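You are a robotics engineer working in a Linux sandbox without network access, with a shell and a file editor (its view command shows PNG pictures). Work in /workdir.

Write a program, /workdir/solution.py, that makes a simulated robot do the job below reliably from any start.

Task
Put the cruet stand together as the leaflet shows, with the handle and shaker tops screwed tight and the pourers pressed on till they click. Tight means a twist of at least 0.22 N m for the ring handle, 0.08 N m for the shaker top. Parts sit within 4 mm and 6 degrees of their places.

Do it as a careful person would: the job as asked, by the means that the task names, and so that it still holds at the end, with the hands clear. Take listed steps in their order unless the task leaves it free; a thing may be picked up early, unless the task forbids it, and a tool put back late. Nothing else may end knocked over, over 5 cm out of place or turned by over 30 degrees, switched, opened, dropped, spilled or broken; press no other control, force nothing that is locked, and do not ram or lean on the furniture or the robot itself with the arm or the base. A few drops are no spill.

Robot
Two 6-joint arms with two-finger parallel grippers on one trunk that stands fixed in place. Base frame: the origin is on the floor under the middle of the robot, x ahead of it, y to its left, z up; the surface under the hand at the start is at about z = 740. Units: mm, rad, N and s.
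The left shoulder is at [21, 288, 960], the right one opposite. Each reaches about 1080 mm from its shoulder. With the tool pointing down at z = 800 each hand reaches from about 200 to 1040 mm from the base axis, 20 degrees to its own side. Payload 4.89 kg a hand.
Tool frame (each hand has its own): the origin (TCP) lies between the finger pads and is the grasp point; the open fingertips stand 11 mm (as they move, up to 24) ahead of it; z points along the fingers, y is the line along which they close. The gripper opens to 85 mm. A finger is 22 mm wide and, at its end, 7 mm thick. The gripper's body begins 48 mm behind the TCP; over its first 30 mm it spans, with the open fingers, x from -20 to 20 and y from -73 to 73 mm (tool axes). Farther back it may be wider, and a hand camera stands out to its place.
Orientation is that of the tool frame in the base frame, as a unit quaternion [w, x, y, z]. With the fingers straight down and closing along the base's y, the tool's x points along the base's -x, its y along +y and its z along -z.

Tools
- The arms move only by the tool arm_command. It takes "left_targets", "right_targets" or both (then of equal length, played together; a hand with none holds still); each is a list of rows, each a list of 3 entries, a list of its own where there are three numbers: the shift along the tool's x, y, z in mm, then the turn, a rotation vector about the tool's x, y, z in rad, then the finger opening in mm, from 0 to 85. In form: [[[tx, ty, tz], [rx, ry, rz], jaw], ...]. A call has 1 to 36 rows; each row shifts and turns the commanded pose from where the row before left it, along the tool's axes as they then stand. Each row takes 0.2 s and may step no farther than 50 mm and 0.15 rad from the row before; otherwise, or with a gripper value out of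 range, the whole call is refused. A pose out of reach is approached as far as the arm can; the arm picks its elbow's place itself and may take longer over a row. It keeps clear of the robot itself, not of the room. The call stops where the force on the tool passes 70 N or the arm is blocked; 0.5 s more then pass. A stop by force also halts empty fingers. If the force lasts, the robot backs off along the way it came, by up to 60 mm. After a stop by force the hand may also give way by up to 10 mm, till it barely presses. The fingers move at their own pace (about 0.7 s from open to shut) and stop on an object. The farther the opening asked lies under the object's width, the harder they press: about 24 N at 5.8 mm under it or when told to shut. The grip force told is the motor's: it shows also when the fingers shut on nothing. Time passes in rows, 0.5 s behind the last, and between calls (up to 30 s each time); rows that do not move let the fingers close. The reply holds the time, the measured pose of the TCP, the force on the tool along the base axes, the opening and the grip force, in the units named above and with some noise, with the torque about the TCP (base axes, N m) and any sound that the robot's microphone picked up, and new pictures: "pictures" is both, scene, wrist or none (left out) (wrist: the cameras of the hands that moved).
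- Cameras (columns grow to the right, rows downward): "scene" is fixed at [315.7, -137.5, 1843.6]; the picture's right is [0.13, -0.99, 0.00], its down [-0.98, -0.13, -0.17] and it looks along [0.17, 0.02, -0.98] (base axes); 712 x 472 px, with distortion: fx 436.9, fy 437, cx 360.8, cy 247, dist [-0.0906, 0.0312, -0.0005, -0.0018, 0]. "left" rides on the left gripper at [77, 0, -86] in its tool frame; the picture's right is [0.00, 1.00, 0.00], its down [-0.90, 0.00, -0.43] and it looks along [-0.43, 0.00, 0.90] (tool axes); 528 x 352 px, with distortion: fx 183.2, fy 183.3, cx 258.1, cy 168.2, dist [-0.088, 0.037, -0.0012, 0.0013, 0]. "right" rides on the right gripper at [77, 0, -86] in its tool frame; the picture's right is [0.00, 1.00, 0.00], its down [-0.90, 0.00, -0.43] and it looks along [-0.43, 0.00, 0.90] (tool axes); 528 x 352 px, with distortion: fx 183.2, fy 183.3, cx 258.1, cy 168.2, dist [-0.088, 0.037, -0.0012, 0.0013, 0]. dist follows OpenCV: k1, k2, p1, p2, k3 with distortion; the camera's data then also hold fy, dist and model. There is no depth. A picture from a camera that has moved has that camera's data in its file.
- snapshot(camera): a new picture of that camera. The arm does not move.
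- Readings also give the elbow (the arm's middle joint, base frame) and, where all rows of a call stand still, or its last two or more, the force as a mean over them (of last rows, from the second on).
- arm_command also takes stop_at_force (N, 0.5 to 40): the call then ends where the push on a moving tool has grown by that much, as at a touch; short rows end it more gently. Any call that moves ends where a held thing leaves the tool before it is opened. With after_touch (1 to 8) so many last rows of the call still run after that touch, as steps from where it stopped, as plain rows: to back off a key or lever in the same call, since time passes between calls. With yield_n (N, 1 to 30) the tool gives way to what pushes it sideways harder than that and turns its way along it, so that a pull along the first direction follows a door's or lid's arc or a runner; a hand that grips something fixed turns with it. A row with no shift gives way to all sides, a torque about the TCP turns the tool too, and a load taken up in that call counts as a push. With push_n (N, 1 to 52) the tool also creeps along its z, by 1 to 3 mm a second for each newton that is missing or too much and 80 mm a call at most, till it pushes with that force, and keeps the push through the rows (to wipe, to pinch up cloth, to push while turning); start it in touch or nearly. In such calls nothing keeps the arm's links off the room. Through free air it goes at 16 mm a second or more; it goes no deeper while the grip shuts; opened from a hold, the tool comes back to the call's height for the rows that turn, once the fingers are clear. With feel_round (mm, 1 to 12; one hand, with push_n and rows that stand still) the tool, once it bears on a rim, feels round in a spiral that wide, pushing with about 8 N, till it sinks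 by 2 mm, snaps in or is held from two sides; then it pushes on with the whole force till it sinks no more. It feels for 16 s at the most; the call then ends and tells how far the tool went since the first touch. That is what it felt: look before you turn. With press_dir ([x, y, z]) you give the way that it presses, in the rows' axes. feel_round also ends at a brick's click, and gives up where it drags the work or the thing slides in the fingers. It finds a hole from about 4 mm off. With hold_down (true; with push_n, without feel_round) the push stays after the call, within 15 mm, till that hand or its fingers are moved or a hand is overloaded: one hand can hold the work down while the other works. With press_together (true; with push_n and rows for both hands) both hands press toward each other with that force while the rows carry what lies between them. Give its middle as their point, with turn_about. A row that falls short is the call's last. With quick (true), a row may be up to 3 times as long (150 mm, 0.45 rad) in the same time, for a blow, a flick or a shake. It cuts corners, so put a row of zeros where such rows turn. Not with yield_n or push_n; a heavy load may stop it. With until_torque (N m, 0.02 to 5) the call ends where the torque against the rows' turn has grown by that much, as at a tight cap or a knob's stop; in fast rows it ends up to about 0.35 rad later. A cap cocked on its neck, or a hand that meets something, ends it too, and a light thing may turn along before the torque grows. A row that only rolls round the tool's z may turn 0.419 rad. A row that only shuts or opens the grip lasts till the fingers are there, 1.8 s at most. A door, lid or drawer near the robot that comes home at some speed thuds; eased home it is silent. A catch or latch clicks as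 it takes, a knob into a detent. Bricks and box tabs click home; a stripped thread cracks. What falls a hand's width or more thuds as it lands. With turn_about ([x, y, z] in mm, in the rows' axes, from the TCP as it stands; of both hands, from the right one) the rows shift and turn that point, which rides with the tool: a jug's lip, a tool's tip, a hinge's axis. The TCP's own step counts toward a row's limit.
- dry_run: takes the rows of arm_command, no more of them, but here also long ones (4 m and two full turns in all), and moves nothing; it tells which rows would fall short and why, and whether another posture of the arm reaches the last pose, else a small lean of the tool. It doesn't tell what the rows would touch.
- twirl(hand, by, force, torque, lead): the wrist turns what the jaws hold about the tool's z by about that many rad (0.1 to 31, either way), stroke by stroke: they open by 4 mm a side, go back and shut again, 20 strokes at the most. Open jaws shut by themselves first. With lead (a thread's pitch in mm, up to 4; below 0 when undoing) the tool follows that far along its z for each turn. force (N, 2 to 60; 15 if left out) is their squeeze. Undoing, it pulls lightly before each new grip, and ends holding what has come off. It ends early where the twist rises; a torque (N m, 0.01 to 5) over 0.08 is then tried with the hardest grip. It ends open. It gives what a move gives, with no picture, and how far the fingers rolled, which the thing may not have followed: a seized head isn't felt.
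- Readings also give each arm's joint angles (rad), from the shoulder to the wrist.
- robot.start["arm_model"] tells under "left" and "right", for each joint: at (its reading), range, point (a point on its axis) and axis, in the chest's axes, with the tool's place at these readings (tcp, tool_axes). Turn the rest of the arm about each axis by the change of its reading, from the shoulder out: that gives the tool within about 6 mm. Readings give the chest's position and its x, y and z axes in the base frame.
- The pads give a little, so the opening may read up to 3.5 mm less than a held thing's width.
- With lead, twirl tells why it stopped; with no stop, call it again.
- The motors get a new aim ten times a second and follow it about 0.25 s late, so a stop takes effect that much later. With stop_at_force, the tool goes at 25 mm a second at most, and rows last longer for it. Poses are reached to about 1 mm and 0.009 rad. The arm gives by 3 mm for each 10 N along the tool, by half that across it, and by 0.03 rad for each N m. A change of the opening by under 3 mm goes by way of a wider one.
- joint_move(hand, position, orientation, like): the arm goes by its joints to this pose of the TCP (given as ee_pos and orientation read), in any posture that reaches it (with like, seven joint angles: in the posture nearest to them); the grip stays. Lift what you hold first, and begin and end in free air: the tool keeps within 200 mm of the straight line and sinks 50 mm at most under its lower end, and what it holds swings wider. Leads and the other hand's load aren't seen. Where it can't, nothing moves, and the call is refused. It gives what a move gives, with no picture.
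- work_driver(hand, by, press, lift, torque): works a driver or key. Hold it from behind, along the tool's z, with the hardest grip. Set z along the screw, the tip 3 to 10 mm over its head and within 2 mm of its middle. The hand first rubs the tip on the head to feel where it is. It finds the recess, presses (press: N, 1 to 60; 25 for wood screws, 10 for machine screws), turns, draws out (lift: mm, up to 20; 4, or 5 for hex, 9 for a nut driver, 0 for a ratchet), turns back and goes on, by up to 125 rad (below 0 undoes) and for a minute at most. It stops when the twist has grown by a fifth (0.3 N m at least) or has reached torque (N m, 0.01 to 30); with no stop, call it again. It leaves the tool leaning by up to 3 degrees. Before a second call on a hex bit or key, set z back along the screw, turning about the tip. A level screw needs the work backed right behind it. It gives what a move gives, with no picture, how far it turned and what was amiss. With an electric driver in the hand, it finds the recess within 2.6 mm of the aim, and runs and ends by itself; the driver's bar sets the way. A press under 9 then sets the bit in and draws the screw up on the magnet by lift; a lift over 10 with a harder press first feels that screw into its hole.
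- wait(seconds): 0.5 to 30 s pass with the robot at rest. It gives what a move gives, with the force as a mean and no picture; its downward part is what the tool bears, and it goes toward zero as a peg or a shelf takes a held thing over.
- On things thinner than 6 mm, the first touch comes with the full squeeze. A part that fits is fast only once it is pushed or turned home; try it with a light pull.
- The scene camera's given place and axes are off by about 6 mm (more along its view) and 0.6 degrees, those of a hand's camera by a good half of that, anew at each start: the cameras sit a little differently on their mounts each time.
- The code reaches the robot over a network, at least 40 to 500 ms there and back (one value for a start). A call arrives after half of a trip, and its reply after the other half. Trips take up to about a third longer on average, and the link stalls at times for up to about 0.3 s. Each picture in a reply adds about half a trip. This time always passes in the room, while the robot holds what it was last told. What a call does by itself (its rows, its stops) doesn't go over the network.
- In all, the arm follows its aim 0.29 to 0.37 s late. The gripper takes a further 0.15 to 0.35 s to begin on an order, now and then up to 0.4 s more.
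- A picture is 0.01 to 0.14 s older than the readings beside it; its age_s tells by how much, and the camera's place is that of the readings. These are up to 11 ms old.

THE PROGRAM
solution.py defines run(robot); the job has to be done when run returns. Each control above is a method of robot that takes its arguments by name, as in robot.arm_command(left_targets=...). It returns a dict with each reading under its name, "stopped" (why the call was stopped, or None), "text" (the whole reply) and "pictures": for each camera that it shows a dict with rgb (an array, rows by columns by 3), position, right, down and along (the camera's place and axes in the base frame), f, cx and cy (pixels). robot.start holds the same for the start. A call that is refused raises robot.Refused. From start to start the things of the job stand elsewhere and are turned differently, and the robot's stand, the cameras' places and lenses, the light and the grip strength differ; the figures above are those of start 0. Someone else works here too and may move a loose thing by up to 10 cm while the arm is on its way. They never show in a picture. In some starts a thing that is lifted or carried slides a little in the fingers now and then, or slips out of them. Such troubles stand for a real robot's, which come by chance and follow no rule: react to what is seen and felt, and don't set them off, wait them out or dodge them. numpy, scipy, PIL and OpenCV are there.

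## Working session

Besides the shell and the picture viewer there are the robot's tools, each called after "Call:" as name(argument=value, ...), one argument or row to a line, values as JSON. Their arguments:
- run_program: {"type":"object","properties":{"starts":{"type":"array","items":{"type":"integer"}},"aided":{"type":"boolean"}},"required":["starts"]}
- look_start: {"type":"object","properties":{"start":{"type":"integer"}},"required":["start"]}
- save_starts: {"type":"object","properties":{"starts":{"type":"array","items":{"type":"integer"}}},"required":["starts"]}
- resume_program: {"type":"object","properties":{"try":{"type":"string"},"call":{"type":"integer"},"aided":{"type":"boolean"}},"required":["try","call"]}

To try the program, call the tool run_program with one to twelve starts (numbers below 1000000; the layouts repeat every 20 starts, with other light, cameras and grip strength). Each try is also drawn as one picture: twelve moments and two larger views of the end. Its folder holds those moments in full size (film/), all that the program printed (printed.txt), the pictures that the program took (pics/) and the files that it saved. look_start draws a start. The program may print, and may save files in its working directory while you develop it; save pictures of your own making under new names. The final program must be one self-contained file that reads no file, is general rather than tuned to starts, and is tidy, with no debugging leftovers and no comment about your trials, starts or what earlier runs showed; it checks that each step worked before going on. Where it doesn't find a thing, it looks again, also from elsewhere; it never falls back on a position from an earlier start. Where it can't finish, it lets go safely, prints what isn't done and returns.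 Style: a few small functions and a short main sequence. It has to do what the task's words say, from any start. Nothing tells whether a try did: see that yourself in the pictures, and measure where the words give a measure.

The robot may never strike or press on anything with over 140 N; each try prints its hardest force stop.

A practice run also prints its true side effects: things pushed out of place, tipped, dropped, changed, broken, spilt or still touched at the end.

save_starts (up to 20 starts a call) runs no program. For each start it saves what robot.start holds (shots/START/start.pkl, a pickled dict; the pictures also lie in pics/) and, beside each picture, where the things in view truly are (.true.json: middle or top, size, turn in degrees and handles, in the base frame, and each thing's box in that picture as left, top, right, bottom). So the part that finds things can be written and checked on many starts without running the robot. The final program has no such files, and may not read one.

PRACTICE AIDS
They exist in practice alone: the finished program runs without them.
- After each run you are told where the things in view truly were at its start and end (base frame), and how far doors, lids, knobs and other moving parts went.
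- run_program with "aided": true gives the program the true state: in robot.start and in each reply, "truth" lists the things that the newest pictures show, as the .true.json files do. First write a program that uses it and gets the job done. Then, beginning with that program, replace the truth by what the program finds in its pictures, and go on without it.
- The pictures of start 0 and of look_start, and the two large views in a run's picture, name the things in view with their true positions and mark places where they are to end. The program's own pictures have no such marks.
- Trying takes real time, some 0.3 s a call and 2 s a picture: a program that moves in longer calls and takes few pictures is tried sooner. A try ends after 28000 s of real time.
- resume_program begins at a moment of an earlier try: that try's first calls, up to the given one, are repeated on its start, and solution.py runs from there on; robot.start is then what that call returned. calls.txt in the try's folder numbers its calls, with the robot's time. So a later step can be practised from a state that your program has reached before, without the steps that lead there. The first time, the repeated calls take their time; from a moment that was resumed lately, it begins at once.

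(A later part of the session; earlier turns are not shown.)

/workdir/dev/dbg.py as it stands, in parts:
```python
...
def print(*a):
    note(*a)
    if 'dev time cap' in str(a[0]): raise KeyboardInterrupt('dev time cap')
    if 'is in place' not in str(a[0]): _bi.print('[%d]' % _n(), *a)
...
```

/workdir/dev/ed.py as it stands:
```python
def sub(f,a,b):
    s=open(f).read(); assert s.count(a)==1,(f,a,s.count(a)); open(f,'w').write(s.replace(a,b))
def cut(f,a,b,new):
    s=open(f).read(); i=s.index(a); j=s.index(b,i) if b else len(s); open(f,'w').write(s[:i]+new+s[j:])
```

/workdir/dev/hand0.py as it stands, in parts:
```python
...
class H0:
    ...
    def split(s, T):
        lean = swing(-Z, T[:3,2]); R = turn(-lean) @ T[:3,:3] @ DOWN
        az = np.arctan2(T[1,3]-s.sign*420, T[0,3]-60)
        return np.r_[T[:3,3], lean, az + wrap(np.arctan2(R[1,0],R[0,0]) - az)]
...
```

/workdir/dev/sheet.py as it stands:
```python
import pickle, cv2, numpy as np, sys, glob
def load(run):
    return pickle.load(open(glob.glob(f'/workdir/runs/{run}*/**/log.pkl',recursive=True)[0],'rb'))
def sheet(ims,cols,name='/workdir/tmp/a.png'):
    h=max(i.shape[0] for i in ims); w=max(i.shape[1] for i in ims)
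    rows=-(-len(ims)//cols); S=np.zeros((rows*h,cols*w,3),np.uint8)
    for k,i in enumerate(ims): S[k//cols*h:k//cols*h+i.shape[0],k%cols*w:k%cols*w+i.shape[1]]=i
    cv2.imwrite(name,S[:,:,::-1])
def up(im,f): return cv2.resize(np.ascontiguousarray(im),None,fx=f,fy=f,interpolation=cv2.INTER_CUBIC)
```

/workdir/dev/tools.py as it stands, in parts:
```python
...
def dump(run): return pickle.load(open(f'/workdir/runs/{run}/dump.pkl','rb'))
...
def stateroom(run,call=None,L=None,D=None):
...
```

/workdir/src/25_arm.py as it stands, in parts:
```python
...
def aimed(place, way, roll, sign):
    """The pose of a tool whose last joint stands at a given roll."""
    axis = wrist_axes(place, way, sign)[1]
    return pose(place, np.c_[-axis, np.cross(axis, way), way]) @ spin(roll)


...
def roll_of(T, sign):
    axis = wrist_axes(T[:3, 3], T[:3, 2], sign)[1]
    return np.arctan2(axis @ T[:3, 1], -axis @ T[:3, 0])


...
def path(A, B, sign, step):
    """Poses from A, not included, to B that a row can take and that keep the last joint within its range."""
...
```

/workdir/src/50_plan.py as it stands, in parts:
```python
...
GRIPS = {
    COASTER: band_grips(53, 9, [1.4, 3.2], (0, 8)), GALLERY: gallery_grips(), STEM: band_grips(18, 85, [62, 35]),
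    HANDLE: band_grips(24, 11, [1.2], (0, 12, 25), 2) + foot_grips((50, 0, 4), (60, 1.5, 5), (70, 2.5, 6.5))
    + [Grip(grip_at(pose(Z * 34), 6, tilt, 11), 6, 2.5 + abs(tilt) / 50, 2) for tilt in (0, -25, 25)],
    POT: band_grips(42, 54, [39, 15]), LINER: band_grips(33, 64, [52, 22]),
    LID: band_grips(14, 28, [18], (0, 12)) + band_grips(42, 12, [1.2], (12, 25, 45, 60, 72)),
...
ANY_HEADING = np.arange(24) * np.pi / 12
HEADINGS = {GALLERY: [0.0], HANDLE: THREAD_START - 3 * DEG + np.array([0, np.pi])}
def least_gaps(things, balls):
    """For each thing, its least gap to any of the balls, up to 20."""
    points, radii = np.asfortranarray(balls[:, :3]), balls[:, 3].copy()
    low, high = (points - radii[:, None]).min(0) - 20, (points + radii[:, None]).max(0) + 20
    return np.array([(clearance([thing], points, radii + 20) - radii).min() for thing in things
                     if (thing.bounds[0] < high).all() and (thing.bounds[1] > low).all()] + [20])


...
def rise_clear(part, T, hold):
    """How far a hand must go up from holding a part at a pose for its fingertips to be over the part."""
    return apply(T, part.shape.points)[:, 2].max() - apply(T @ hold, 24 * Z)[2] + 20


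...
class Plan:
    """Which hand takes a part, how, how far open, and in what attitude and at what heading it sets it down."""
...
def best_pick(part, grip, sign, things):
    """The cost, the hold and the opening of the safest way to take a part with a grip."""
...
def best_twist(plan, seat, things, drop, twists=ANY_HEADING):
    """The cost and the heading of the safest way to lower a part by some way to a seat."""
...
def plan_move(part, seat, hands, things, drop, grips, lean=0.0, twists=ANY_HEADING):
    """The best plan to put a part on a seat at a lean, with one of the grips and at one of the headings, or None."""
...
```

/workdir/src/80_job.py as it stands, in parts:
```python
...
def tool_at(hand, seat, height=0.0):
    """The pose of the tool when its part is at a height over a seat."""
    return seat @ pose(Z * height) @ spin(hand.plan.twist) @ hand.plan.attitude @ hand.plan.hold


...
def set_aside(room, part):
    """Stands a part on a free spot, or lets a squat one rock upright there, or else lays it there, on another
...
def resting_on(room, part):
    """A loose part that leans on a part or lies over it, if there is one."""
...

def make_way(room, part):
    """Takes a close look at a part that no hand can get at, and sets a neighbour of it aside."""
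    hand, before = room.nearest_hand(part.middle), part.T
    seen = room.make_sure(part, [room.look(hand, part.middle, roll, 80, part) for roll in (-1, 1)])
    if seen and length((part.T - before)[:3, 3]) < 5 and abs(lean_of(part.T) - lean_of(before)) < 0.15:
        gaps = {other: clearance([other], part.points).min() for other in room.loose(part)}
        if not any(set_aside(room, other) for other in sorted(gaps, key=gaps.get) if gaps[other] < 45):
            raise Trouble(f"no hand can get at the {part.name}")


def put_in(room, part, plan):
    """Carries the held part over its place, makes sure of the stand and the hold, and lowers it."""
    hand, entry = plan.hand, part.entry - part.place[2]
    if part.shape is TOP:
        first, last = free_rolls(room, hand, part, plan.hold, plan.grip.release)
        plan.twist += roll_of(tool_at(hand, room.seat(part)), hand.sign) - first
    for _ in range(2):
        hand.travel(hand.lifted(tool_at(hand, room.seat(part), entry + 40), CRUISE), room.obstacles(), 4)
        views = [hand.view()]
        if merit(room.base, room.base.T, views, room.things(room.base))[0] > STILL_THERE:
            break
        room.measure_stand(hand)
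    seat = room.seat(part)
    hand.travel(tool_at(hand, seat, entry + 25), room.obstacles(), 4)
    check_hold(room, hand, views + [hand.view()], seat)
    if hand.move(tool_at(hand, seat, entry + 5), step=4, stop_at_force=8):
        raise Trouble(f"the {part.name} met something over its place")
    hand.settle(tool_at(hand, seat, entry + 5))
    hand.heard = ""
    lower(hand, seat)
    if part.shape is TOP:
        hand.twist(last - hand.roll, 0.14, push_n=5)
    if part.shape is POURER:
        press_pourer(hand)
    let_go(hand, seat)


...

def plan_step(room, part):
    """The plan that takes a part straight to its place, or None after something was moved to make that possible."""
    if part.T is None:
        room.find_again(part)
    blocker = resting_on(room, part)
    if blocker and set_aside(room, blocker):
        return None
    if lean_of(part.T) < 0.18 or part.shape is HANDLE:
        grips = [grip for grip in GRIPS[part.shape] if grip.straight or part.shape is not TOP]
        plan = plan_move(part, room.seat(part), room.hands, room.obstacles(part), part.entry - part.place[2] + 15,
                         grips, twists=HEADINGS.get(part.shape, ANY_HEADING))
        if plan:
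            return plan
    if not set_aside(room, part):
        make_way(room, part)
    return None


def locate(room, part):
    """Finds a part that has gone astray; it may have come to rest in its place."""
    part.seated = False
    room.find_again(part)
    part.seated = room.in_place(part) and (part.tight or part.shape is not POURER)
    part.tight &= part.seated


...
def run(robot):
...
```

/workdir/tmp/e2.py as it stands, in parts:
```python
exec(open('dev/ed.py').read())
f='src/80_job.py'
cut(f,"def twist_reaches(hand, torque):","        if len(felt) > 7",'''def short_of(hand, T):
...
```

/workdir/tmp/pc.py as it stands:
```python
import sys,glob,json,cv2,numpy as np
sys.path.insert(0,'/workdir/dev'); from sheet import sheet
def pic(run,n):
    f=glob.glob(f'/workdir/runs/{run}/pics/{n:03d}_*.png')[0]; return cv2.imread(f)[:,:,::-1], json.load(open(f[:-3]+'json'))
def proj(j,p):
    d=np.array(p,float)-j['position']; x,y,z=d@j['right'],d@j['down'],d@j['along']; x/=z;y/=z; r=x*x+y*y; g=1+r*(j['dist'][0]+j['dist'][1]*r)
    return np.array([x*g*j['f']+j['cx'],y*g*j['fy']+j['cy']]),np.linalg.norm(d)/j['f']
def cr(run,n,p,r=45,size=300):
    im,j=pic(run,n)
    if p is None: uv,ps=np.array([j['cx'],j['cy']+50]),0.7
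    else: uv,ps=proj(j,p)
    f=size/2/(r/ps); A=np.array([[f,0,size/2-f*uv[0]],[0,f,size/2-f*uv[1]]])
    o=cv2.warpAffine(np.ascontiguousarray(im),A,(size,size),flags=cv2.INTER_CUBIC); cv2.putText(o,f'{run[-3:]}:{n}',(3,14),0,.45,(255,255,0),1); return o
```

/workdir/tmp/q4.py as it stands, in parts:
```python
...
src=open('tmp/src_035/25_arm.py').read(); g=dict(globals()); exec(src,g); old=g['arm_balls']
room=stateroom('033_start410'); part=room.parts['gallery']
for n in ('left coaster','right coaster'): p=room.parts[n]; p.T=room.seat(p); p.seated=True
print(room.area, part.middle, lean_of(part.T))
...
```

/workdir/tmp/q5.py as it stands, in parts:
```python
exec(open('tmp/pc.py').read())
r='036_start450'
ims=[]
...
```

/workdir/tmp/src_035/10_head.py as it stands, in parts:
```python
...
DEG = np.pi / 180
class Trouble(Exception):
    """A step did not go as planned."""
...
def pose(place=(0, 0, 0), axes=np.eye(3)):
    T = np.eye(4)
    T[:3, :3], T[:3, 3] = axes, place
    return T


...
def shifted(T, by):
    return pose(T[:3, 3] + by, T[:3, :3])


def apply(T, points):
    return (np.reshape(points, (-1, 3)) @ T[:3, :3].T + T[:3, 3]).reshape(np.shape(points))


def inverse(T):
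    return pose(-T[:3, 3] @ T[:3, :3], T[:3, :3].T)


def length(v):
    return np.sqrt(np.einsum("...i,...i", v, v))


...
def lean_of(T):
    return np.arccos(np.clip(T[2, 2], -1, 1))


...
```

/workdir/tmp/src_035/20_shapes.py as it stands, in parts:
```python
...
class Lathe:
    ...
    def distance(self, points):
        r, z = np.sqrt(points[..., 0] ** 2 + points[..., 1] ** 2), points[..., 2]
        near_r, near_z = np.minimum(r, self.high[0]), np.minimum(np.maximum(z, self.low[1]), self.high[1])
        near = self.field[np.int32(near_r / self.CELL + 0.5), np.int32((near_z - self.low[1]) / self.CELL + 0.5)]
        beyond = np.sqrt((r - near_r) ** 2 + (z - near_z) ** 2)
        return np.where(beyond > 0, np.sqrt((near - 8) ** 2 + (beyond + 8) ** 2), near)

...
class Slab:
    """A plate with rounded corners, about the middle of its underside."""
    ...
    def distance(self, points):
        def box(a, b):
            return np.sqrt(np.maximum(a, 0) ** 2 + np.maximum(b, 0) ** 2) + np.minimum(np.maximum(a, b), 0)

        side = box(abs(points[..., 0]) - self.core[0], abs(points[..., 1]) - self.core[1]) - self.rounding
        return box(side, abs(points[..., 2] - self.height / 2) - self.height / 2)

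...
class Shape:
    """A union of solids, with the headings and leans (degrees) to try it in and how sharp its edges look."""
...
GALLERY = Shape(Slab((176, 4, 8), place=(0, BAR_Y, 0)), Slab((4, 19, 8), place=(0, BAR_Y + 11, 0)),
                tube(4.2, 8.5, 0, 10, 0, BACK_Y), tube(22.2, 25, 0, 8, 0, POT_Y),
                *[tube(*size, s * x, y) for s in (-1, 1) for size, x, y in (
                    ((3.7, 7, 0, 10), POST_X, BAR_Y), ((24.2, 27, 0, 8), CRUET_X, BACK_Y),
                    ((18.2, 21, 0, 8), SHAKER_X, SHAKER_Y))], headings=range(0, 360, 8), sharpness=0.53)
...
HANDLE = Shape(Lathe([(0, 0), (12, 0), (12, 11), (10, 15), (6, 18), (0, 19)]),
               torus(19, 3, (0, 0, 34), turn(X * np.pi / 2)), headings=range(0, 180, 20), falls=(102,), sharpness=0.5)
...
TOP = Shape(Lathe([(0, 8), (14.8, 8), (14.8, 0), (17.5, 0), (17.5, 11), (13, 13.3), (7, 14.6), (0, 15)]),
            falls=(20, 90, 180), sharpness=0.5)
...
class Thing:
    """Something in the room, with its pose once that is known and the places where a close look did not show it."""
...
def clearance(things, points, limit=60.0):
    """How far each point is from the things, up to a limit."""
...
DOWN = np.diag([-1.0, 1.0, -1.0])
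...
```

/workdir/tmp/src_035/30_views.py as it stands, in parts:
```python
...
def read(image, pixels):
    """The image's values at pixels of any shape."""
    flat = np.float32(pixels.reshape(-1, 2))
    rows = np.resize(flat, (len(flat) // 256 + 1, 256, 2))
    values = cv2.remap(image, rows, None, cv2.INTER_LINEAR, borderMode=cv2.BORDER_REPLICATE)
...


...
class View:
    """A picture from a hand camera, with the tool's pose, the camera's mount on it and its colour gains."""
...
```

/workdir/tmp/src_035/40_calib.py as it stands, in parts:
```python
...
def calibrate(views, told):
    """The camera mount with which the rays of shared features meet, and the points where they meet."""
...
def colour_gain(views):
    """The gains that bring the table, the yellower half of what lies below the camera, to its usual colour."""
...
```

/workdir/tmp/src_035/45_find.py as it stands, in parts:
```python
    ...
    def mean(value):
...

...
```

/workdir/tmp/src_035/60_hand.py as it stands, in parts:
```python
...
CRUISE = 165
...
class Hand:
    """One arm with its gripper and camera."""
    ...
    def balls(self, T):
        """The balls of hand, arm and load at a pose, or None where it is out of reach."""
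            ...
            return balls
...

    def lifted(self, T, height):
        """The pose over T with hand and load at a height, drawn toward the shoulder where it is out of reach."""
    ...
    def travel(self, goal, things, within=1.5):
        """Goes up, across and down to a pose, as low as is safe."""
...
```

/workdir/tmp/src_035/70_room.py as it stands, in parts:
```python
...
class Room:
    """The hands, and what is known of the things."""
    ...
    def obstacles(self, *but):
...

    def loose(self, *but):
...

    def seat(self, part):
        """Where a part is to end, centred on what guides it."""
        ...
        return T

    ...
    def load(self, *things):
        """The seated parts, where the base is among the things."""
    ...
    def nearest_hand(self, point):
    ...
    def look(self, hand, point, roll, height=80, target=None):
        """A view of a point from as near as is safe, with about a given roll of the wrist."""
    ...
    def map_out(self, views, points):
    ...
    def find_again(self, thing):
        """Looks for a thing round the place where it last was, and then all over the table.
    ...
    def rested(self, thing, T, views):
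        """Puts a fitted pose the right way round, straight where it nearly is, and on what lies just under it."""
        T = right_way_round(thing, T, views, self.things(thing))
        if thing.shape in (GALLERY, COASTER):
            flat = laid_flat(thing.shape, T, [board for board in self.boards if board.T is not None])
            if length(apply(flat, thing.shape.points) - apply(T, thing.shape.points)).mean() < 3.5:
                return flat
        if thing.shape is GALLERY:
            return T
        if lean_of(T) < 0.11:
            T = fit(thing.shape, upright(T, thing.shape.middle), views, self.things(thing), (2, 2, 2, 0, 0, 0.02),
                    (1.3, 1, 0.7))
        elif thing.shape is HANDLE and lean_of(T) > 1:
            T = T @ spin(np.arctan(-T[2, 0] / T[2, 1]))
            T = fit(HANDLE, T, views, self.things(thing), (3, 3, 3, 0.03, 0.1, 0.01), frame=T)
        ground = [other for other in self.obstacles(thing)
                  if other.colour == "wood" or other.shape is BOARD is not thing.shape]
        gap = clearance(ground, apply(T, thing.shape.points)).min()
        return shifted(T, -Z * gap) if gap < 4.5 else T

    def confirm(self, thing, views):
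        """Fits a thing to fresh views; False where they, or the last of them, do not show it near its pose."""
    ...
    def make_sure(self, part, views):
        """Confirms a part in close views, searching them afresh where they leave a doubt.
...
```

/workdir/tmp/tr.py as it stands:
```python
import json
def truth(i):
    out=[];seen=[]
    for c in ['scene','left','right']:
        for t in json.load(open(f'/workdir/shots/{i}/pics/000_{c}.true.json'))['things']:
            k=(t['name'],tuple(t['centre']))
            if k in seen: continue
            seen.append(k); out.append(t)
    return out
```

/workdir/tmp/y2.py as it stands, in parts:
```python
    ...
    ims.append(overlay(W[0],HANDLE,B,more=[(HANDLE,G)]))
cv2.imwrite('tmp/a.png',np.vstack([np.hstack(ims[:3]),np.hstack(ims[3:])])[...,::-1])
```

```bash
cd /workdir; cat src/30_views.py src/45_find.py
```

```text
# ------------------------------------------------------------------------------------------- pictures

WOOD = np.array([186, 146, 96])
# Redness, yellowness and brightness of each colour once the table is scaled to WOOD, and how much they vary.
COLOURS = {
    "wood": ((0.22, 0.48, 4.9), (0.06, 0.13, 0.6)), "slate": ((0, 0.01, 4.8), (0.04, 0.05, 0.35)),
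    "marble": ((0.04, 0.1, 5.4), (0.05, 0.07, 0.3)), "steel": ((0.04, 0.08, 5), (0.07, 0.12, 0.6)),
    "cork": ((0.27, 0.54, 4.8), (0.04, 0.06, 0.65)), "walnut": ((0.27, 0.56, 4.45), (0.08, 0.13, 0.35)),
    "white": ((0.07, 0.12, 5.2), (0.06, 0.1, 0.35)), "black": ((0.08, 0.12, 3.7), (0.13, 0.25, 0.6)),
    "red": ((0.8, 0.55, 4.45), (0.25, 0.25, 0.5)), "green": ((-0.25, 0.47, 4.5), (0.16, 0.22, 0.5)),
    "yellow": ((0.25, 1.3, 4.8), (0.12, 0.45, 0.6)), "blue": ((0.05, -0.6, 4.2), (0.2, 0.45, 0.6))}


def read(image, pixels):
    """The image's values at pixels of any shape."""
    flat = np.float32(pixels.reshape(-1, 2))
    rows = np.resize(flat, (len(flat) // 256 + 1, 256, 2))
    values = cv2.remap(image, rows, None, cv2.INTER_LINEAR, borderMode=cv2.BORDER_REPLICATE)
    return values.reshape(-1, *image.shape[2:])[:len(flat)].reshape(pixels.shape[:-1] + image.shape[2:])


def blur(image, sigma):
    return cv2.GaussianBlur(image, (0, 0), sigma)


def likeness(tints, colour):
    """From 1 where a tint is that colour down to 0."""
    mean, spread = COLOURS[colour]
    return 1 / (1 + (length((tints - mean) / spread) / 1.5) ** 4)


def telltale(tints, colour):
    """Below one where tints speak against white, black or blue, which glossy sides make much alike."""
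    light, blue = np.median(tints[:, 2]) - 4.6, -0.2 - np.percentile(tints[:, 1], 30)
    return np.interp({"white": light, "black": min(-light, -blue), "blue": blue}.get(colour, 0), [-0.15, 0], [0.3, 1])


def edge_field(lab):
    """Edge strength from 0 to 1 times the cosine and sine of twice the direction across the edge."""
    dx, dy = (cv2.Sobel(lab, -1, *order, scale=1 / 8) * np.float32([1, 1.3, 1.3]) for order in ((1, 0), (0, 1)))
    field = np.dstack([(dx * dx - dy * dy).sum(2), 2 * (dx * dy).sum(2)]) / (0.035 * lab[..., :1] + 1.5) ** 2
    return field / (1 + length(field))[..., None]


class View:
    """A picture from a hand camera, with the tool's pose, the camera's mount on it and its colour gains."""

    def __init__(self, picture, tool, opening, mount, gain=1.0):
        self.picture, self.tool, self.opening = picture, tool, opening
        self.rgb, self.warp = picture["rgb"], np.array(picture["dist"], float)
        self.lens = np.array([[picture["f"], 0, picture["cx"]], [0, picture["fy"], picture["cy"]], [0, 0, 1]])
        self.lab = blur(cv2.cvtColor(np.float32(self.rgb / 255), cv2.COLOR_RGB2Lab), 0.6)
        red, green, blue = np.log(np.float32(self.rgb * gain + 12)).transpose(2, 0, 1)
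        self.tint = np.dstack([red - green, (red + green) / 2 - blue, (red + green + blue) / 3])
        self.T = tool @ mount
        self.eye = self.T[:3, 3]
        self.open = self.mask(opening)
        self.plain = np.ones_like(self.open)
        self.field = edge_field(self.lab) * self.open[..., None]

    def project(self, points):
        p = np.float32(self.T[:3, :3].T @ points.reshape(-1, 3).T - (self.eye @ self.T[:3, :3])[:, None])
        x, y = np.minimum(np.maximum(p[:2] / np.maximum(p[2], 1e-3), -2.5), 2.5)
        (k1, k2, p1, p2), ((fx, _, cx), (_, fy, cy)) = self.warp[:4].tolist(), self.lens[:2].tolist()
        r = x * x + y * y
        grow = 1 + r * (k1 + k2 * r) + 2 * (p1 * y + p2 * x)
        pixels = np.stack([(x * grow + p2 * r) * fx + cx, (y * grow + p1 * r) * fy + cy], -1)
        return pixels.reshape(points.shape[:-1] + (2,))

    def rays(self, pixels):
        """Directions in the camera's own axes."""
        flat = cv2.undistortPointsIter(np.float64(pixels).reshape(-1, 1, 2), self.lens, self.warp, None, None,
                                       (cv2.TERM_CRITERIA_COUNT, 12, 0))[:, 0]
        return unit(np.c_[flat, np.ones(len(flat))])

    def cover(self, mask, points):
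        """Clears the part of a mask that the points span."""
        points = points[unit(points - self.eye) @ self.T[:3, 2] > 0.1]
        if len(points):
            cv2.fillConvexPoly(mask, cv2.convexHull(np.int32(np.rint(self.project(points)))), 0)

    def mask(self, opening):
        """One where the picture shows the room, zero on the gripper and along the border."""
        mask = np.pad(np.ones(np.subtract(self.rgb.shape[:2], 6), np.uint8), 3)
        balls = hand_balls(round(opening))[0]
        t = np.arange(12)[:, None] * np.pi / 6
        for middle, radius in zip(apply(self.tool, balls[:, :3]), balls[:, 3]):
            ray = unit(middle - self.eye)
            side = unit(np.cross(ray, self.T[:3, 0]))
            if ray @ self.T[:3, 2] > 0.2:
                self.cover(mask, middle + (radius * 1.1 + 1) * (side * np.cos(t) + np.cross(ray, side) * np.sin(t)))
        return mask

    def shows(self, points):
        return read(self.open, self.project(points)) > 0

    def pixel_size(self, points):
        return length(points - self.eye) / self.lens[0, 0]

    def edge_match(self, field, points, across, shifts=0):
        """How well an edge field bears out an edge through each point, from -1 to 1."""
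        along = np.cross(across, unit(points - self.eye))
        x, y = unit(self.project(points + along) - self.project(points - along)).T
        return (read(field, self.project(points + shifts)) * np.c_[y * y - x * x, -2 * x * y]).sum(-1)


SIGHT = np.r_[1.5:20:1.5, 20:60:2.5, 60:150:4]


def seen_edges(shape, T, view, others=(), most=1500):
    """The edges of a shape that a view shows, not counting those hidden by itself or by other things."""
    eye = apply(inverse(T), view.eye)
    points, across = shape.edges(eye)
    free = np.flatnonzero(view.shows(apply(T, points)))
    free = free[::len(free) // most + 1]
    points, across = points[free], across[free]
    lines = (points + 0.4 * across)[:, None] + unit(eye - points)[:, None] * SIGHT[SIGHT < 2 * shape.reach, None]
    free = shape.distance(lines).min(1) > -0.15
    points, across = apply(T, points[free]), across[free] @ T[:3, :3].T
    lines = points[:, None] + unit(view.eye - points)[:, None] * SIGHT[1:, None]
    free = clearance(others, lines, 1.0).min(1) > -0.15
    return points[free], across[free]


def contrast(view, points, across, offsets):
    """How strongly the colour changes across edges, from 0 to 1, at offsets given in pixels."""
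    step = across * view.pixel_size(points)[:, None]
    middle = view.project(points)
    pixels = middle[:, None] + (view.project(points + step) - middle)[:, None] * offsets[:, None]
    half = (view.project(points + step * 0.6) - middle)[:, None]
    a, b = read(view.lab, pixels - half), read(view.lab, pixels + half)
    change = length((a - b) * [1, 1.3, 1.3]) / (0.02 * (a[..., 0] + b[..., 0]) + 2)
    return change / (1 + change)


def fit(shape, T, views, others=(), slack=(5, 5, 5, 0.1, 0.1, 0.1), reaches=(3, 2, 1.3, 1), frame=None):
    """Moves a pose till the shape's edges lie on those in the views. The slack tells how freely it may move along
    and turn about the axes of a frame; without one, those of the room at the shape's middle."""
    free = np.kron(np.eye(2), np.eye(3) if frame is None else frame[:3, :3]) * slack
    offsets, moved = np.arange(-7, 7.1, 0.5), np.zeros(6)
    for reach in reaches:
        middle, rows, strength = apply(T, shape.middle) if frame is None else frame[:3, 3], [], []
        for view in views:
            points, across = seen_edges(shape, T, view, others)
            rows.append(np.c_[across, np.cross(points - middle, across)] @ free / view.pixel_size(points)[:, None])
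            strength.append(contrast(view, points, across, offsets))
        rows, strength = np.vstack(rows), np.vstack(strength)
        left, centre, right = strength[:, :-2], strength[:, 1:-1], strength[:, 2:]
        peak = (centre >= left) & (centre > right)
        where = offsets[1:-1] + peak * 0.25 * (left - right) / np.minimum(left - 2 * centre + right, -1e-6)
        step = np.zeros(6)
        for _ in range(6):
            belief = peak * centre ** 2 * np.exp(-0.5 * ((where - (rows @ step)[:, None]) / reach) ** 2)
            weight = belief.sum(1) / (belief.sum(1) + 0.1)
            aim = (belief * where).sum(1) / (belief.sum(1) + 1e-9)
            pull = rows.T * weight * 0.3 / reach ** 2
            step = np.linalg.solve(pull @ rows + np.eye(6), pull @ aim - moved)
        moved += step
        change = free @ step
        T = pose(middle + change[:3], turn(change[3:])) @ pose(-middle) @ T
    return T


# -------------------------------------------------------------------------------------- finding things

def nearest_views(views, point, count):
    useful = [view for view in views if view.shows(point[None])[0] and 110 < length(view.eye - point) < 650]
    return sorted(useful, key=lambda view: length(view.eye - point))[:count]


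def rests(shape, fallen):
    """Turns in which a shape may be at rest: standing, or else leaning or lying."""
    if fallen:
        return [turn(Z * heading) @ turn(X * lean * DEG) for lean in shape.falls
                for heading in np.linspace(0, 2 * np.pi, 8 if lean < 45 else 18 if lean < 180 else 1, endpoint=False)]
    return [turn(Z * heading * DEG) for heading in shape.headings]


def likely_spots(thing, views, fields, grid, allowed, heights, radius):
    """The places where a thing's colour and edges that belong to nothing else come together, best first."""
    def mean(value):
        return allowed * sum(floor_map(views, grid + Z * z, value) for z in heights)

    size = max(radius / 3, 6) / length(grid[1, 0] - grid[0, 0])
    hope = blur(mean(lambda view, pixels: likeness(read(view.tint, pixels), thing.colour)), size)
    if thing.shape not in (BOARD, BASE):
        edges = mean(lambda view, pixels: length(read(fields[view], pixels)) * (0.2 + 0.8 * read(view.plain, pixels)))
        hope *= blur(edges, 1.5 * size) ** 2
    peaks = (hope == cv2.dilate(hope, np.ones((7, 7)))) & allowed & (hope > 0)
    return grid[peaks][np.argsort(-hope[peaks])]


def scan(shape, turns, spot, views, fields, radius):
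    """Tries a shape in each turn at many places round a spot; gives the best score and pose of each turn."""
    step = np.clip(radius / 14.5, 2.5, 6)
    soft = [blur(fields[view], step / 2.2) for view in views]
    shifts = np.vstack([floor_grid((-7 * step,) * 2, (7.1 * step,) * 2, step, z).reshape(-1, 3)
                        for z in ((0, MAT) if step < 4 else (MAT / 2,))])
    for axes in turns:
        T = pose([*(spot - axes @ shape.middle)[:2], spot[2] - (shape.points @ axes[2]).min()], axes)
        score = np.zeros(len(shifts))
        for view, field in zip(views, soft):
            points, across = seen_edges(shape, T, view, most=80)
            score += view.edge_match(field, points, across, shifts[:, None]).sum(1) / (len(points) + 8)
        yield score.max() / max(len(views), 2.5), shifted(T, shifts[score.argmax()])


def merit(thing, T, views, others, fields=None):
    """About one where the views show a thing's edges and colour at a pose, and how many edges they can show."""
    edge, tints = [], [np.zeros((1, 3))]
    for view in views:
        points, across = seen_edges(thing.shape, T, view, others)
        edge += list(view.edge_match(view.field if fields is None else fields[view], points, across))
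        tints.append(read(view.tint, view.project(points - across * 2.5 * view.pixel_size(points)[:, None])))
    count, tints = len(edge) + 10, np.vstack(tints)
    match = min(1.0, likeness(tints, thing.colour).sum() / count / 0.35) ** 0.5 * telltale(tints, thing.colour)
    return sum(edge) / count / thing.shape.sharpness * match, len(edge)


def flipped(shape, T):
    return T @ pose(shape.middle, turn(X * np.pi)) @ pose(-shape.middle)


def hollowness(shape, T, views):
    """Above zero where near views show an inner edge and a dark inside at the mouth of a cup."""
    t = np.arange(36) * np.pi / 18
    mouth, ring = apply(T, Z * shape.height), np.c_[np.cos(t), np.sin(t), 0 * t] @ T[:3, :3].T
    lip, total = mouth + (shape.girth - 3.3) * ring, 0.0
    for view in views:
        facing = unit(view.eye - mouth) @ T[:3, 2]
        if facing > 0.4 and view.shows(mouth[None])[0] and view.pixel_size(mouth) < 1.4:
            rim, inside = (np.median(read(view.tint, view.project(mouth + radius * ring))[:, 2])
                           for radius in (shape.girth - 2, shape.girth / 2.5))
            total += view.edge_match(view.field, lip, ring).mean() - 0.6 * facing + 0.2 * (rim - inside - 0.38)
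    return total


def right_way_round(thing, T, views, others):
    """A fitted pose, or the same end for end where the views speak for that."""
    def support(T):
        worth, count = merit(thing, T, views, others)
        if shape is TOP:
            return hollowness(TOP, flipped(TOP, T), views) if on_side else worth * (1 - 0.08 * T[2, 2])
        if shape in (POT, LINER):
            return hollowness(shape, T, views)
        return (worth - (0.5 if shape is SHAKER else 0.75)) * count

    shape, on_side = thing.shape, abs(T[2, 2]) < 0.5
    close = all(view.pixel_size(T[:3, 3]) < 1.4 for view in views)
    if shape in (POT, LINER, SHAKER) or shape is TOP and close or lean_of(T) > 1 and shape not in (STEM, TOP):
        return max(T, fit(shape, flipped(shape, T), views, others), key=support)
    return T


def explain(fields, things):
    """Takes the edges of these things out of the views' edge fields, and notes where the leaflet's print is."""
    for view in fields:
        keep = np.ones_like(view.open)
        for thing in things:
            if thing.colour is None:
                view.cover(view.plain, thing.points)
            else:
                for pixel in np.int32(np.rint(view.project(seen_edges(thing.shape, thing.T, view)[0]))):
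                    cv2.circle(keep, pixel, 2, 0, -1)
        fields[view] = fields[view] * keep[..., None]


def laid_flat(shape, T, boards):
    """The pose in which a flat thing lies, with its middle as low as the table and the boards let it."""
    T = upright(T, shape.middle)
    middle, feet = apply(T, shape.middle), apply(T, shape.points[shape.points[:, 2] < 0.1]) * (X + Y)
    ground = TABLE + MAT * (clearance(boards, feet + Z * (TABLE + MAT / 2)) < 0)
    slope_x, slope_y, z = linprog(Z, -(feet - middle * (X + Y) + Z), -ground, bounds=(None, None)).x
    return pose([*middle[:2], z + shape.middle[2]], turn([slope_y, -slope_x, 0]) @ T[:3, :3]) @ pose(-shape.middle)


def could_rest(points, others):
    """Whether a thing with these points neither floats nor sticks in the table or in another thing."""
    low, gaps = points[:, 2].min() - TABLE, clearance(others, points, 10.0)
    return low > -8 and (low < MAT + 8 or gaps.min() < 5) and np.mean(gaps < -2) < 0.05


def search(thing, views, others, fields, area, level=TABLE):
    """The best merit and pose for a thing that rests at about a level within an area."""
    shape, grid, best = thing.shape, floor_grid(*area, 5, level), (0.0, None)
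    solid = [other for other in others if other.shape is not BOARD or shape is BOARD]
    allowed = clearance(solid, grid + 12 * Z, 10.0) > 0
    if level > TABLE:
        allowed &= clearance(solid, grid, 30.0) < 30
    for fallen in (False, True)[:1 + bool(shape.falls)]:
        turns, tried, radius = rests(shape, fallen), [], shape.reach if fallen else shape.girth
        heights = [12] if fallen or shape.girth > 50 else np.arange(10, shape.height + 5, 25)
        spots = likely_spots(thing, views, fields, grid, allowed, heights, radius)[:3 + 60 // (len(turns) + 2)]
        for spot in spots:
            found = scan(shape, turns, spot, nearest_views(views, spot + 15 * Z, 4), fields, radius)
            tried += sorted(found, key=lambda pair: -pair[0])[:3]
        last = [thing.T] * (thing.T is not None and not fallen)
        for T in last + [T for _, T in sorted(tried, key=lambda pair: -pair[0])[:5]]:
            near = nearest_views(views, apply(T, shape.middle), 5)
            T = fit(shape, T, near, others, (6, 6, 4, 0.15, 0.15, 0.1), (3, 2, 2, 1.3, 1)) if near else T
            middle = apply(T, shape.middle)
            if (np.clip(middle[:2], *area) == middle[:2]).all() and could_rest(apply(T, shape.points), solid):
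                worth = merit(thing, T, near, others, fields)[0] * (1 - 0.08 * min(lean_of(T), 2))
                worth *= 0.75 ** sum(length(middle - place) < 25 for place in thing.refuted)
                best = max(best, (worth, T), key=lambda pair: pair[0])
            if best[0] > 0.85:
                return best
    return best
```

```bash
cd /workdir; cat > dev/offline.py <<'E'
exec(open('/workdir/dev/tools.py').read())
from PIL import Image
def rawpic(run,n):
    f=glob.glob(f'/workdir/runs/{run}/pics/{n:03d}_*.png')[0]; j=json.load(open(f[:-3]+'json')); j['rgb']=np.array(Image.open(f).convert('RGB')); return j,f[:-4].split('_')[-1]
def picnums(run): return sorted({int(os.path.basename(f).split('_')[0]) for f in glob.glob(f'/workdir/runs/{run}/pics/*.png')}-{0})
class Off:
    def __init__(s,run):
        s.run=run; start=pickle.load(open(f'/workdir/shots/{run.split("start")[1]}/start.pkl','rb'))
        s.room=room=Room(type('F',(),dict(start=start))()); s.given={h.side:h.mount for h in room.hands}; s.hand={h.side:h for h in room.hands}
        ns=picnums(run)[:18]; V=[];P=[]
        for h,part in zip(room.hands,(ns[:9],ns[9:])):
            h.mount,pts=calibrate([s.view(n) for n in part],h.mount); h.gain=colour_gain([s.view(n) for n in part]); V+=[s.view(n) for n in part]; P.append(pts)
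        room.walls=[Thing("trunk", Shape(Slab((380, 380, 1600), 150)), T=np.eye(4))]; room.map_out(V,np.vstack(P)); s.V=V
    def view(s,n,opening=85):
        j,side=rawpic(s.run,n); h=s.hand[side]
        R=Rotation.from_matrix(np.c_[j['right'],j['down'],j['along']]).as_matrix()
        return View(j,pose(j['position'],R)@inverse(s.given[side]),opening,h.mount,h.gain)
E
cat > tmp/q6.py <<'E'
exec(open('dev/offline.py').read())
o=Off('036_start450'); room=o.room
for t in (room.base,*room.boards,*room.parts.values()): print(t.name,None if t.T is None else (t.middle, round(lean_of(t.T)/DEG,1), round(np.degrees(np.arctan2(t.T[1,0],t.T[0,0])))))
ref=stateroom('033_start410')
for t in ref.boards: print('ref',t.middle,round(np.degrees(np.arctan2(t.T[1,0],t.T[0,0]))))
print(room.leaflet.T[:3,3],ref.leaflet.T[:3,3],room.area)
part=room.parts['gallery']
for n in ('left coaster','right coaster'): p=room.parts[n]; p.T=room.seat(p); p.seated=True
def rep(tag):
    print(tag,part.middle,round(lean_of(part.T)/DEG,1)); h=room.hands[0]; out=[]
    for gi,grip in enumerate(GRIPS[GALLERY]):
        c,hold,op=best_pick(part,grip,h.sign,room.obstacles(part))
        pl,_=best_twist(Plan(h,grip,grip.T,50,np.eye(4)),room.seat(part),room.obstacles(part),120,[0.0]); out.append('%d:%.1f/%.1f'%(gi,c,pl))
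    print('   ',' '.join(out))
rep('survey')
print(room.confirm(room.base,[o.view(165),o.view(168)]),room.base.middle)
for vs in ([170,172],[193,197],[222,225]):
    print(room.confirm(part,[o.view(n,50 if n==197 else 85) for n in vs])); rep(str(vs))
pickle.dump(None,open('tmp/x.pkl','wb'))
E
python3 tmp/q6.py
```

```text
base (array([735.92, 149.76, 816.5 ]), np.float64(0.0), -90)
board (array([ 765.96, -100.49,  744.5 ]), np.float64(0.0), 0)
board (array([761.05, 412.68, 744.5 ]), np.float64(0.0), 3)
left coaster (array([610.5 , 391.13, 750.58]), np.float64(13.2), 0)
right coaster (array([852.55, 280.69, 749.33]), np.float64(10.5), 0)
gallery (array([784.57, 446.72, 748.16]), np.float64(0.7), -21)
stem (array([865.78, 337.99, 791.5 ]), np.float64(0.0), 0)
ring handle (array([851.61, 169.4 , 767.99]), np.float64(0.0), 119)
pot (array([ 928.49, -125.87,  771.92]), np.float64(16.9), 0)
liner (array([ 642.17, -310.77,  772.  ]), np.float64(0.0), 0)
lid (array([863.61,  76.6 , 754.  ]), np.float64(0.0), 0)
salt shaker (array([ 540.81, -176.37,  775.  ]), np.float64(0.0), 0)
pepper shaker (array([755.11, -71.95, 784.  ]), np.float64(0.0), 0)
salt top (array([ 626.08, -246.41,  747.3 ]), np.float64(0.0), 0)
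pepper top (array([1011.37, -229.48,  747.3 ]), np.float64(0.0), 0)
green cruet (array([554.74, -45.31, 791.  ]), np.float64(0.0), 0)
red cruet (array([885.92, -11.01, 800.  ]), np.float64(0.0), 0)
green pourer (array([572.2, 179.9, 760. ]), np.float64(0.0), 0)
red pourer (array([635.62, 210.06, 760.  ]), np.float64(0.0), 0)
ref [765.95 -99.86 744.5 ] 0
ref [761.01 414.51 744.5 ] 3
[929.07 170.96 740.  ] [928.72 171.9  740.  ] [[ 350. -415.]
 [1140.  770.]]
survey [784.57 446.72 748.16] 0.7
    0:inf/inf 1:inf/0.8 2:inf/inf 3:inf/0.4 4:inf/inf 5:inf/0.4 6:inf/inf 7:inf/0.7 8:inf/inf 9:inf/0.5 10:inf/inf 11:inf/0.5 12:inf/inf 13:inf/0.4 14:inf/0.7 15:inf/inf 16:inf/0.6 17:inf/inf 18:inf/0.5 19:inf/inf 20:inf/0.5 21:inf/inf 22:inf/0.9 23:inf/inf 24:inf/0.6 25:inf/inf 26:inf/0.5 27:inf/inf
True [735.95 148.95 816.5 ]
True
[170, 172] [784.18 447.06 754.  ] 0.0
    0:1.1/inf 1:1.1/0.8 2:1.2/inf 3:1.0/0.4 4:1.2/inf 5:1.0/0.4 6:1.3/inf 7:inf/0.7 8:inf/inf 9:inf/0.5 10:inf/inf 11:inf/0.5 12:inf/inf 13:inf/0.4 14:1.3/0.7 15:1.3/inf 16:1.3/0.6 17:1.2/inf 18:1.3/0.5 19:1.2/inf 20:1.4/0.5 21:1.3/inf 22:1.5/0.9 23:1.3/inf 24:inf/0.6 25:1.2/inf 26:inf/0.5 27:1.2/inf
True
[193, 197] [784.84 446.94 754.  ] 0.0
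    0:1.1/inf 1:1.1/0.8 2:1.2/inf 3:1.0/0.4 4:1.2/inf 5:1.0/0.4 6:1.3/inf 7:inf/0.7 8:inf/inf 9:inf/0.5 10:inf/inf 11:inf/0.5 12:inf/inf 13:inf/0.4 14:1.3/0.7 15:1.3/inf 16:1.3/0.6 17:1.2/inf 18:1.3/0.5 19:1.2/inf 20:1.4/0.5 21:1.3/inf 22:1.5/0.9 23:1.3/inf 24:inf/0.6 25:1.2/inf 26:inf/0.5 27:1.2/inf
True
[222, 225] [784.07 447.71 754.  ] 0.0
    0:1.1/inf 1:1.1/0.8 2:1.2/inf 3:1.0/0.4 4:1.2/inf 5:1.0/0.4 6:1.3/inf 7:inf/0.7 8:inf/inf 9:inf/0.5 10:inf/inf 11:inf/0.5 12:inf/inf 13:inf/0.4 14:1.3/0.7 15:1.3/inf 16:1.3/0.6 17:1.2/inf 18:1.3/0.5 19:1.2/inf 20:1.4/0.5 21:1.3/inf 22:1.4/0.9 23:1.3/inf 24:inf/0.6 25:1.2/inf 26:inf/0.5 27:1.2/inf
```

```bash
cd /workdir; cat > tmp/e3.py <<'E'
exec(open('dev/ed.py').read())
f='src/70_room.py'
sub(f,'''            if length(apply(flat, thing.shape.points) - apply(T, thing.shape.points)).mean() < 3.5:
''','''            off = apply(flat, thing.shape.points) - apply(T, thing.shape.points)
            if length(off - Z * np.clip(off[:, 2].min(), 0, 5)).mean() < 3.5:
''')
f='src/80_job.py'
cut(f,"def make_way(room, part):","def put_in(",'''def make_way(room, part):
    """Sets aside a neighbour of a part that no hand can get at."""
    gaps = {other: clearance([other], part.points).min() for other in room.loose(part)}
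    if not any(set_aside(room, other) for other in sorted(gaps, key=gaps.get) if gaps[other] < 45):
        raise Trouble(f"no hand can get at the {part.name}")


''')
cut(f,"def plan_step(room, part):","def locate(",'''def straight_plan(room, part):
    """The plan that takes a part straight to its place, or None."""
    if lean_of(part.T) > 0.18 and part.shape is not HANDLE:
        return None
    grips = [grip for grip in GRIPS[part.shape] if grip.straight or part.shape is not TOP]
    return plan_move(part, room.seat(part), room.hands, room.obstacles(part), part.entry - part.place[2] + 15, grips,
                     twists=HEADINGS.get(part.shape, ANY_HEADING))


def plan_step(room, part):
    """A straight plan for a part, or None after something was done to make one possible.
    A part that no hand seems to get at is looked at closely before a neighbour is moved."""
    if part.T is None:
        room.find_again(part)
    for looked in (False, True):
        blocker = resting_on(room, part)
        if blocker and set_aside(room, blocker):
            return None
        plan = straight_plan(room, part)
        if plan or set_aside(room, part):
            return plan
        if not looked:
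            hand = room.nearest_hand(part.middle)
            if not room.make_sure(part, [room.look(hand, part.middle, roll, 80, part) for roll in (-1, 1)]):
                return None
    return make_way(room, part)


''')
E
python3 tmp/e3.py; awk 'length>120' src/*.py; python3 tmp/q6.py | grep -A1 survey
cat > tmp/q7.py <<'E'
exec(open('dev/tools.py').read())
room=stateroom('033_start406'); part=room.parts['green cruet']
for p in list(room.parts.values())[:12]: p.T=room.seat(p); p.seated=True
plan=straight_plan(room,part); h=plan.hand; T=part.T@plan.hold
print(h.side,T[:3,3],T[:3,2],'roll',roll_of(T,h.sign),'leaflet',room.leaflet.T[:3,3])
def fake(self,*goals,**k): self.T=goals[-1]
Hand.move=fake; Hand.settle=lambda *a: None; Hand.view=lambda s: None
h.T=pose([420,-480,1090],DOWN); roll=roll_of(T,h.sign); rise=rise_clear(part,part.T,plan.hold)
room.active=h
room.look(h,part.middle,roll-np.copysign(1.5,roll),80,part); print('look',h.T[:3,3],h.roll)
h.opening=plan.opening; h.travel(shifted(T,Z*rise),room.obstacles()); print('over',h.T[:3,3])
h.part,h.plan,h.opening=part,plan,46; entry=part.entry-part.place[2]
G=tool_at(h,room.seat(part),entry+40); print('goal',G[:3,3],G[:3,2],roll_of(G,h.sign))
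try:
    h.travel(h.lifted(G,CRUISE),room.obstacles()); print('ok1',h.T[:3,3]); h.travel(tool_at(h,room.seat(part),entry+25),room.obstacles()); print('ok2')
except Trouble as t: print(t)
E
python3 tmp/q7.py; ls runs/036_start446/pics/*.png | xargs -n1 basename | tr '\n' ' ' | tail -c 600; echo; ls runs/036_start448/pics/*.png | xargs -n1 basename | tr '\n' ' ' | tail -c 400
```

```text
survey [784.57 446.72 754.  ] 0.0
    0:1.1/inf 1:1.1/0.8 2:1.2/inf 3:1.0/0.4 4:1.2/inf 5:1.0/0.4 6:1.3/inf 7:inf/0.7 8:inf/inf 9:inf/0.5 10:inf/inf 11:inf/0.5 12:inf/inf 13:inf/0.4 14:1.3/0.7 15:1.3/inf 16:1.3/0.6 17:1.2/inf 18:1.3/0.5 19:1.2/inf 20:1.4/0.5 21:1.3/inf 22:1.5/0.9 23:1.3/inf 24:inf/0.6 25:1.2/inf 26:inf/0.5 27:1.2/inf
right [ 951.03 -221.71  805.07] [ 0.68  0.2  -0.71] roll -0.1915651867305835 leaflet [899.8  82.9 740. ]
look [ 919.06 -227.98  871.  ] 1.3084348132694166
over [ 951.03 -221.71  878.97]
goal [798.47  57.93 901.07] [-0.4   0.59 -0.71] -2.062485003080867
there is no free way for the right hand
08_right.png 517_right.png 519_right.png 522_left.png 524_left.png 569_left.png 571_left.png 574_right.png 576_right.png 578_right.png 581_right.png 590_right.png 592_right.png 601_left.png 603_left.png 605_left.png 607_left.png 609_left.png 611_left.png 614_left.png 621_left.png 623_left.png 630_left.png 632_left.png 635_right.png 637_right.png 639_right.png 643_right.png 649_right.png 651_right.png 658_right.png 660_right.png 662_right.png 665_right.png 671_right.png 673_right.png 681_right.png 683_right.png 685_right.png 688_right.png 695_right.png 697_right.png 703_right.png 705_right.png 
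g 591_right.png 594_right.png 600_right.png 602_right.png 611_right.png 613_right.png 616_left.png 618_left.png 620_left.png 623_left.png 629_left.png 631_left.png 639_left.png 641_left.png 644_right.png 646_right.png 648_right.png 651_right.png 658_right.png 660_right.png 662_right.png 665_right.png 667_right.png 669_right.png 672_right.png 677_right.png 679_right.png 686_right.png 688_right.png 
```

```bash
cd /workdir; cat >> tmp/q7.py <<'E'
goal=h.lifted(G,CRUISE); things=room.obstacles()
print('lifted goal',goal[:3,3])
for height, detour in product(range(CRUISE, 400, 35), (False, True)):
    a, b = h.lifted(h.T, height), h.lifted(goal, height)
    via = [h.lifted(aimed([560, (a[1, 3] + b[1, 3]) / 2, a[2, 3]], -Z, 0, h.sign), height)] * detour
    corners=[h.T,a,*via,b,goal]; out=[]
    for A,B in zip(corners,corners[1:]):
        bs=[h.balls(T) for T in path(A,B,h.sign,25)]
        if any(x is None for x in bs): out.append('reach'+''.join('x' if x is None else '.' for x in bs))
        else:
            g={t.name:least_gaps([t],np.vstack(bs)).min() for t in things}; k=min(g,key=g.get); out.append('%s %.1f'%(k,g[k]))
    print(height,detour,out)
b=h.balls(goal); gaps=room.leaflet.distance(b[:,:3])-b[:,3]; i=gaps.argmin(); print(i,len(b),b[i],gaps[i])
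E
python3 tmp/q7.py
cat > tmp/q5.py <<'E'
exec(open('tmp/pc.py').read())
r='036_start448'
ims=[]
for n in (644,646,648,651,658,660,662,665,667,669,672,677):
    im,j=pic(r,n); im=np.ascontiguousarray(cv2.resize(im,(396,264),interpolation=cv2.INTER_AREA)); cv2.putText(im,str(n),(3,14),0,.5,(255,255,0),1); ims.append(im)
rows=[np.hstack(ims[i:i+4]) for i in range(0,12,4)]
cv2.imwrite('tmp/a.png',np.vstack(rows)[:,:,::-1])
E
python3 tmp/q5.py
```

```text
right [ 951.03 -221.71  805.07] [ 0.68  0.2  -0.71] roll -0.1915651867305835 leaflet [899.8  82.9 740. ]
look [ 919.06 -227.98  871.  ] 1.3084348132694166
over [ 951.03 -221.71  878.97]
goal [798.47  57.93 901.07] [-0.4   0.59 -0.71] -2.062485003080867
there is no free way for the right hand
lifted goal [773.28  41.63 970.07]
165 False ['trunk 20.0', 'ring handle -0.7', 'ring handle -0.7']
165 True ['trunk 20.0', 'trunk 20.0', 'ring handle -0.7', 'ring handle -0.7']
200 False ['trunk 20.0', 'ring handle 0.5', 'ring handle -0.7']
200 True ['trunk 20.0', 'trunk 20.0', 'ring handle 0.5', 'ring handle -0.7']
235 False ['trunk 20.0', 'trunk 20.0', 'ring handle -0.7']
235 True ['trunk 20.0', 'trunk 20.0', 'trunk 20.0', 'ring handle -0.7']
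270 False ['trunk 20.0', 'trunk 20.0', 'ring handle -0.7']
270 True ['trunk 20.0', 'trunk 20.0', 'trunk 20.0', 'ring handle -0.7']
305 False ['trunk 20.0', 'trunk 20.0', 'ring handle -1.4']
305 True ['trunk 20.0', 'trunk 20.0', 'trunk 20.0', 'ring handle -1.4']
340 False ['trunk 20.0', 'trunk 20.0', 'ring handle -2.0']
340 True ['trunk 20.0', 'trunk 20.0', 'trunk 20.0', 'ring handle -2.0']
375 False ['trunk 20.0', 'trunk 20.0', 'ring handle -1.7']
375 True ['trunk 20.0', 'trunk 20.0', 'trunk 20.0', 'ring handle -1.7']
270 378 [845.88 -65.49 982.09  23.  ] 142.2727264295521
```

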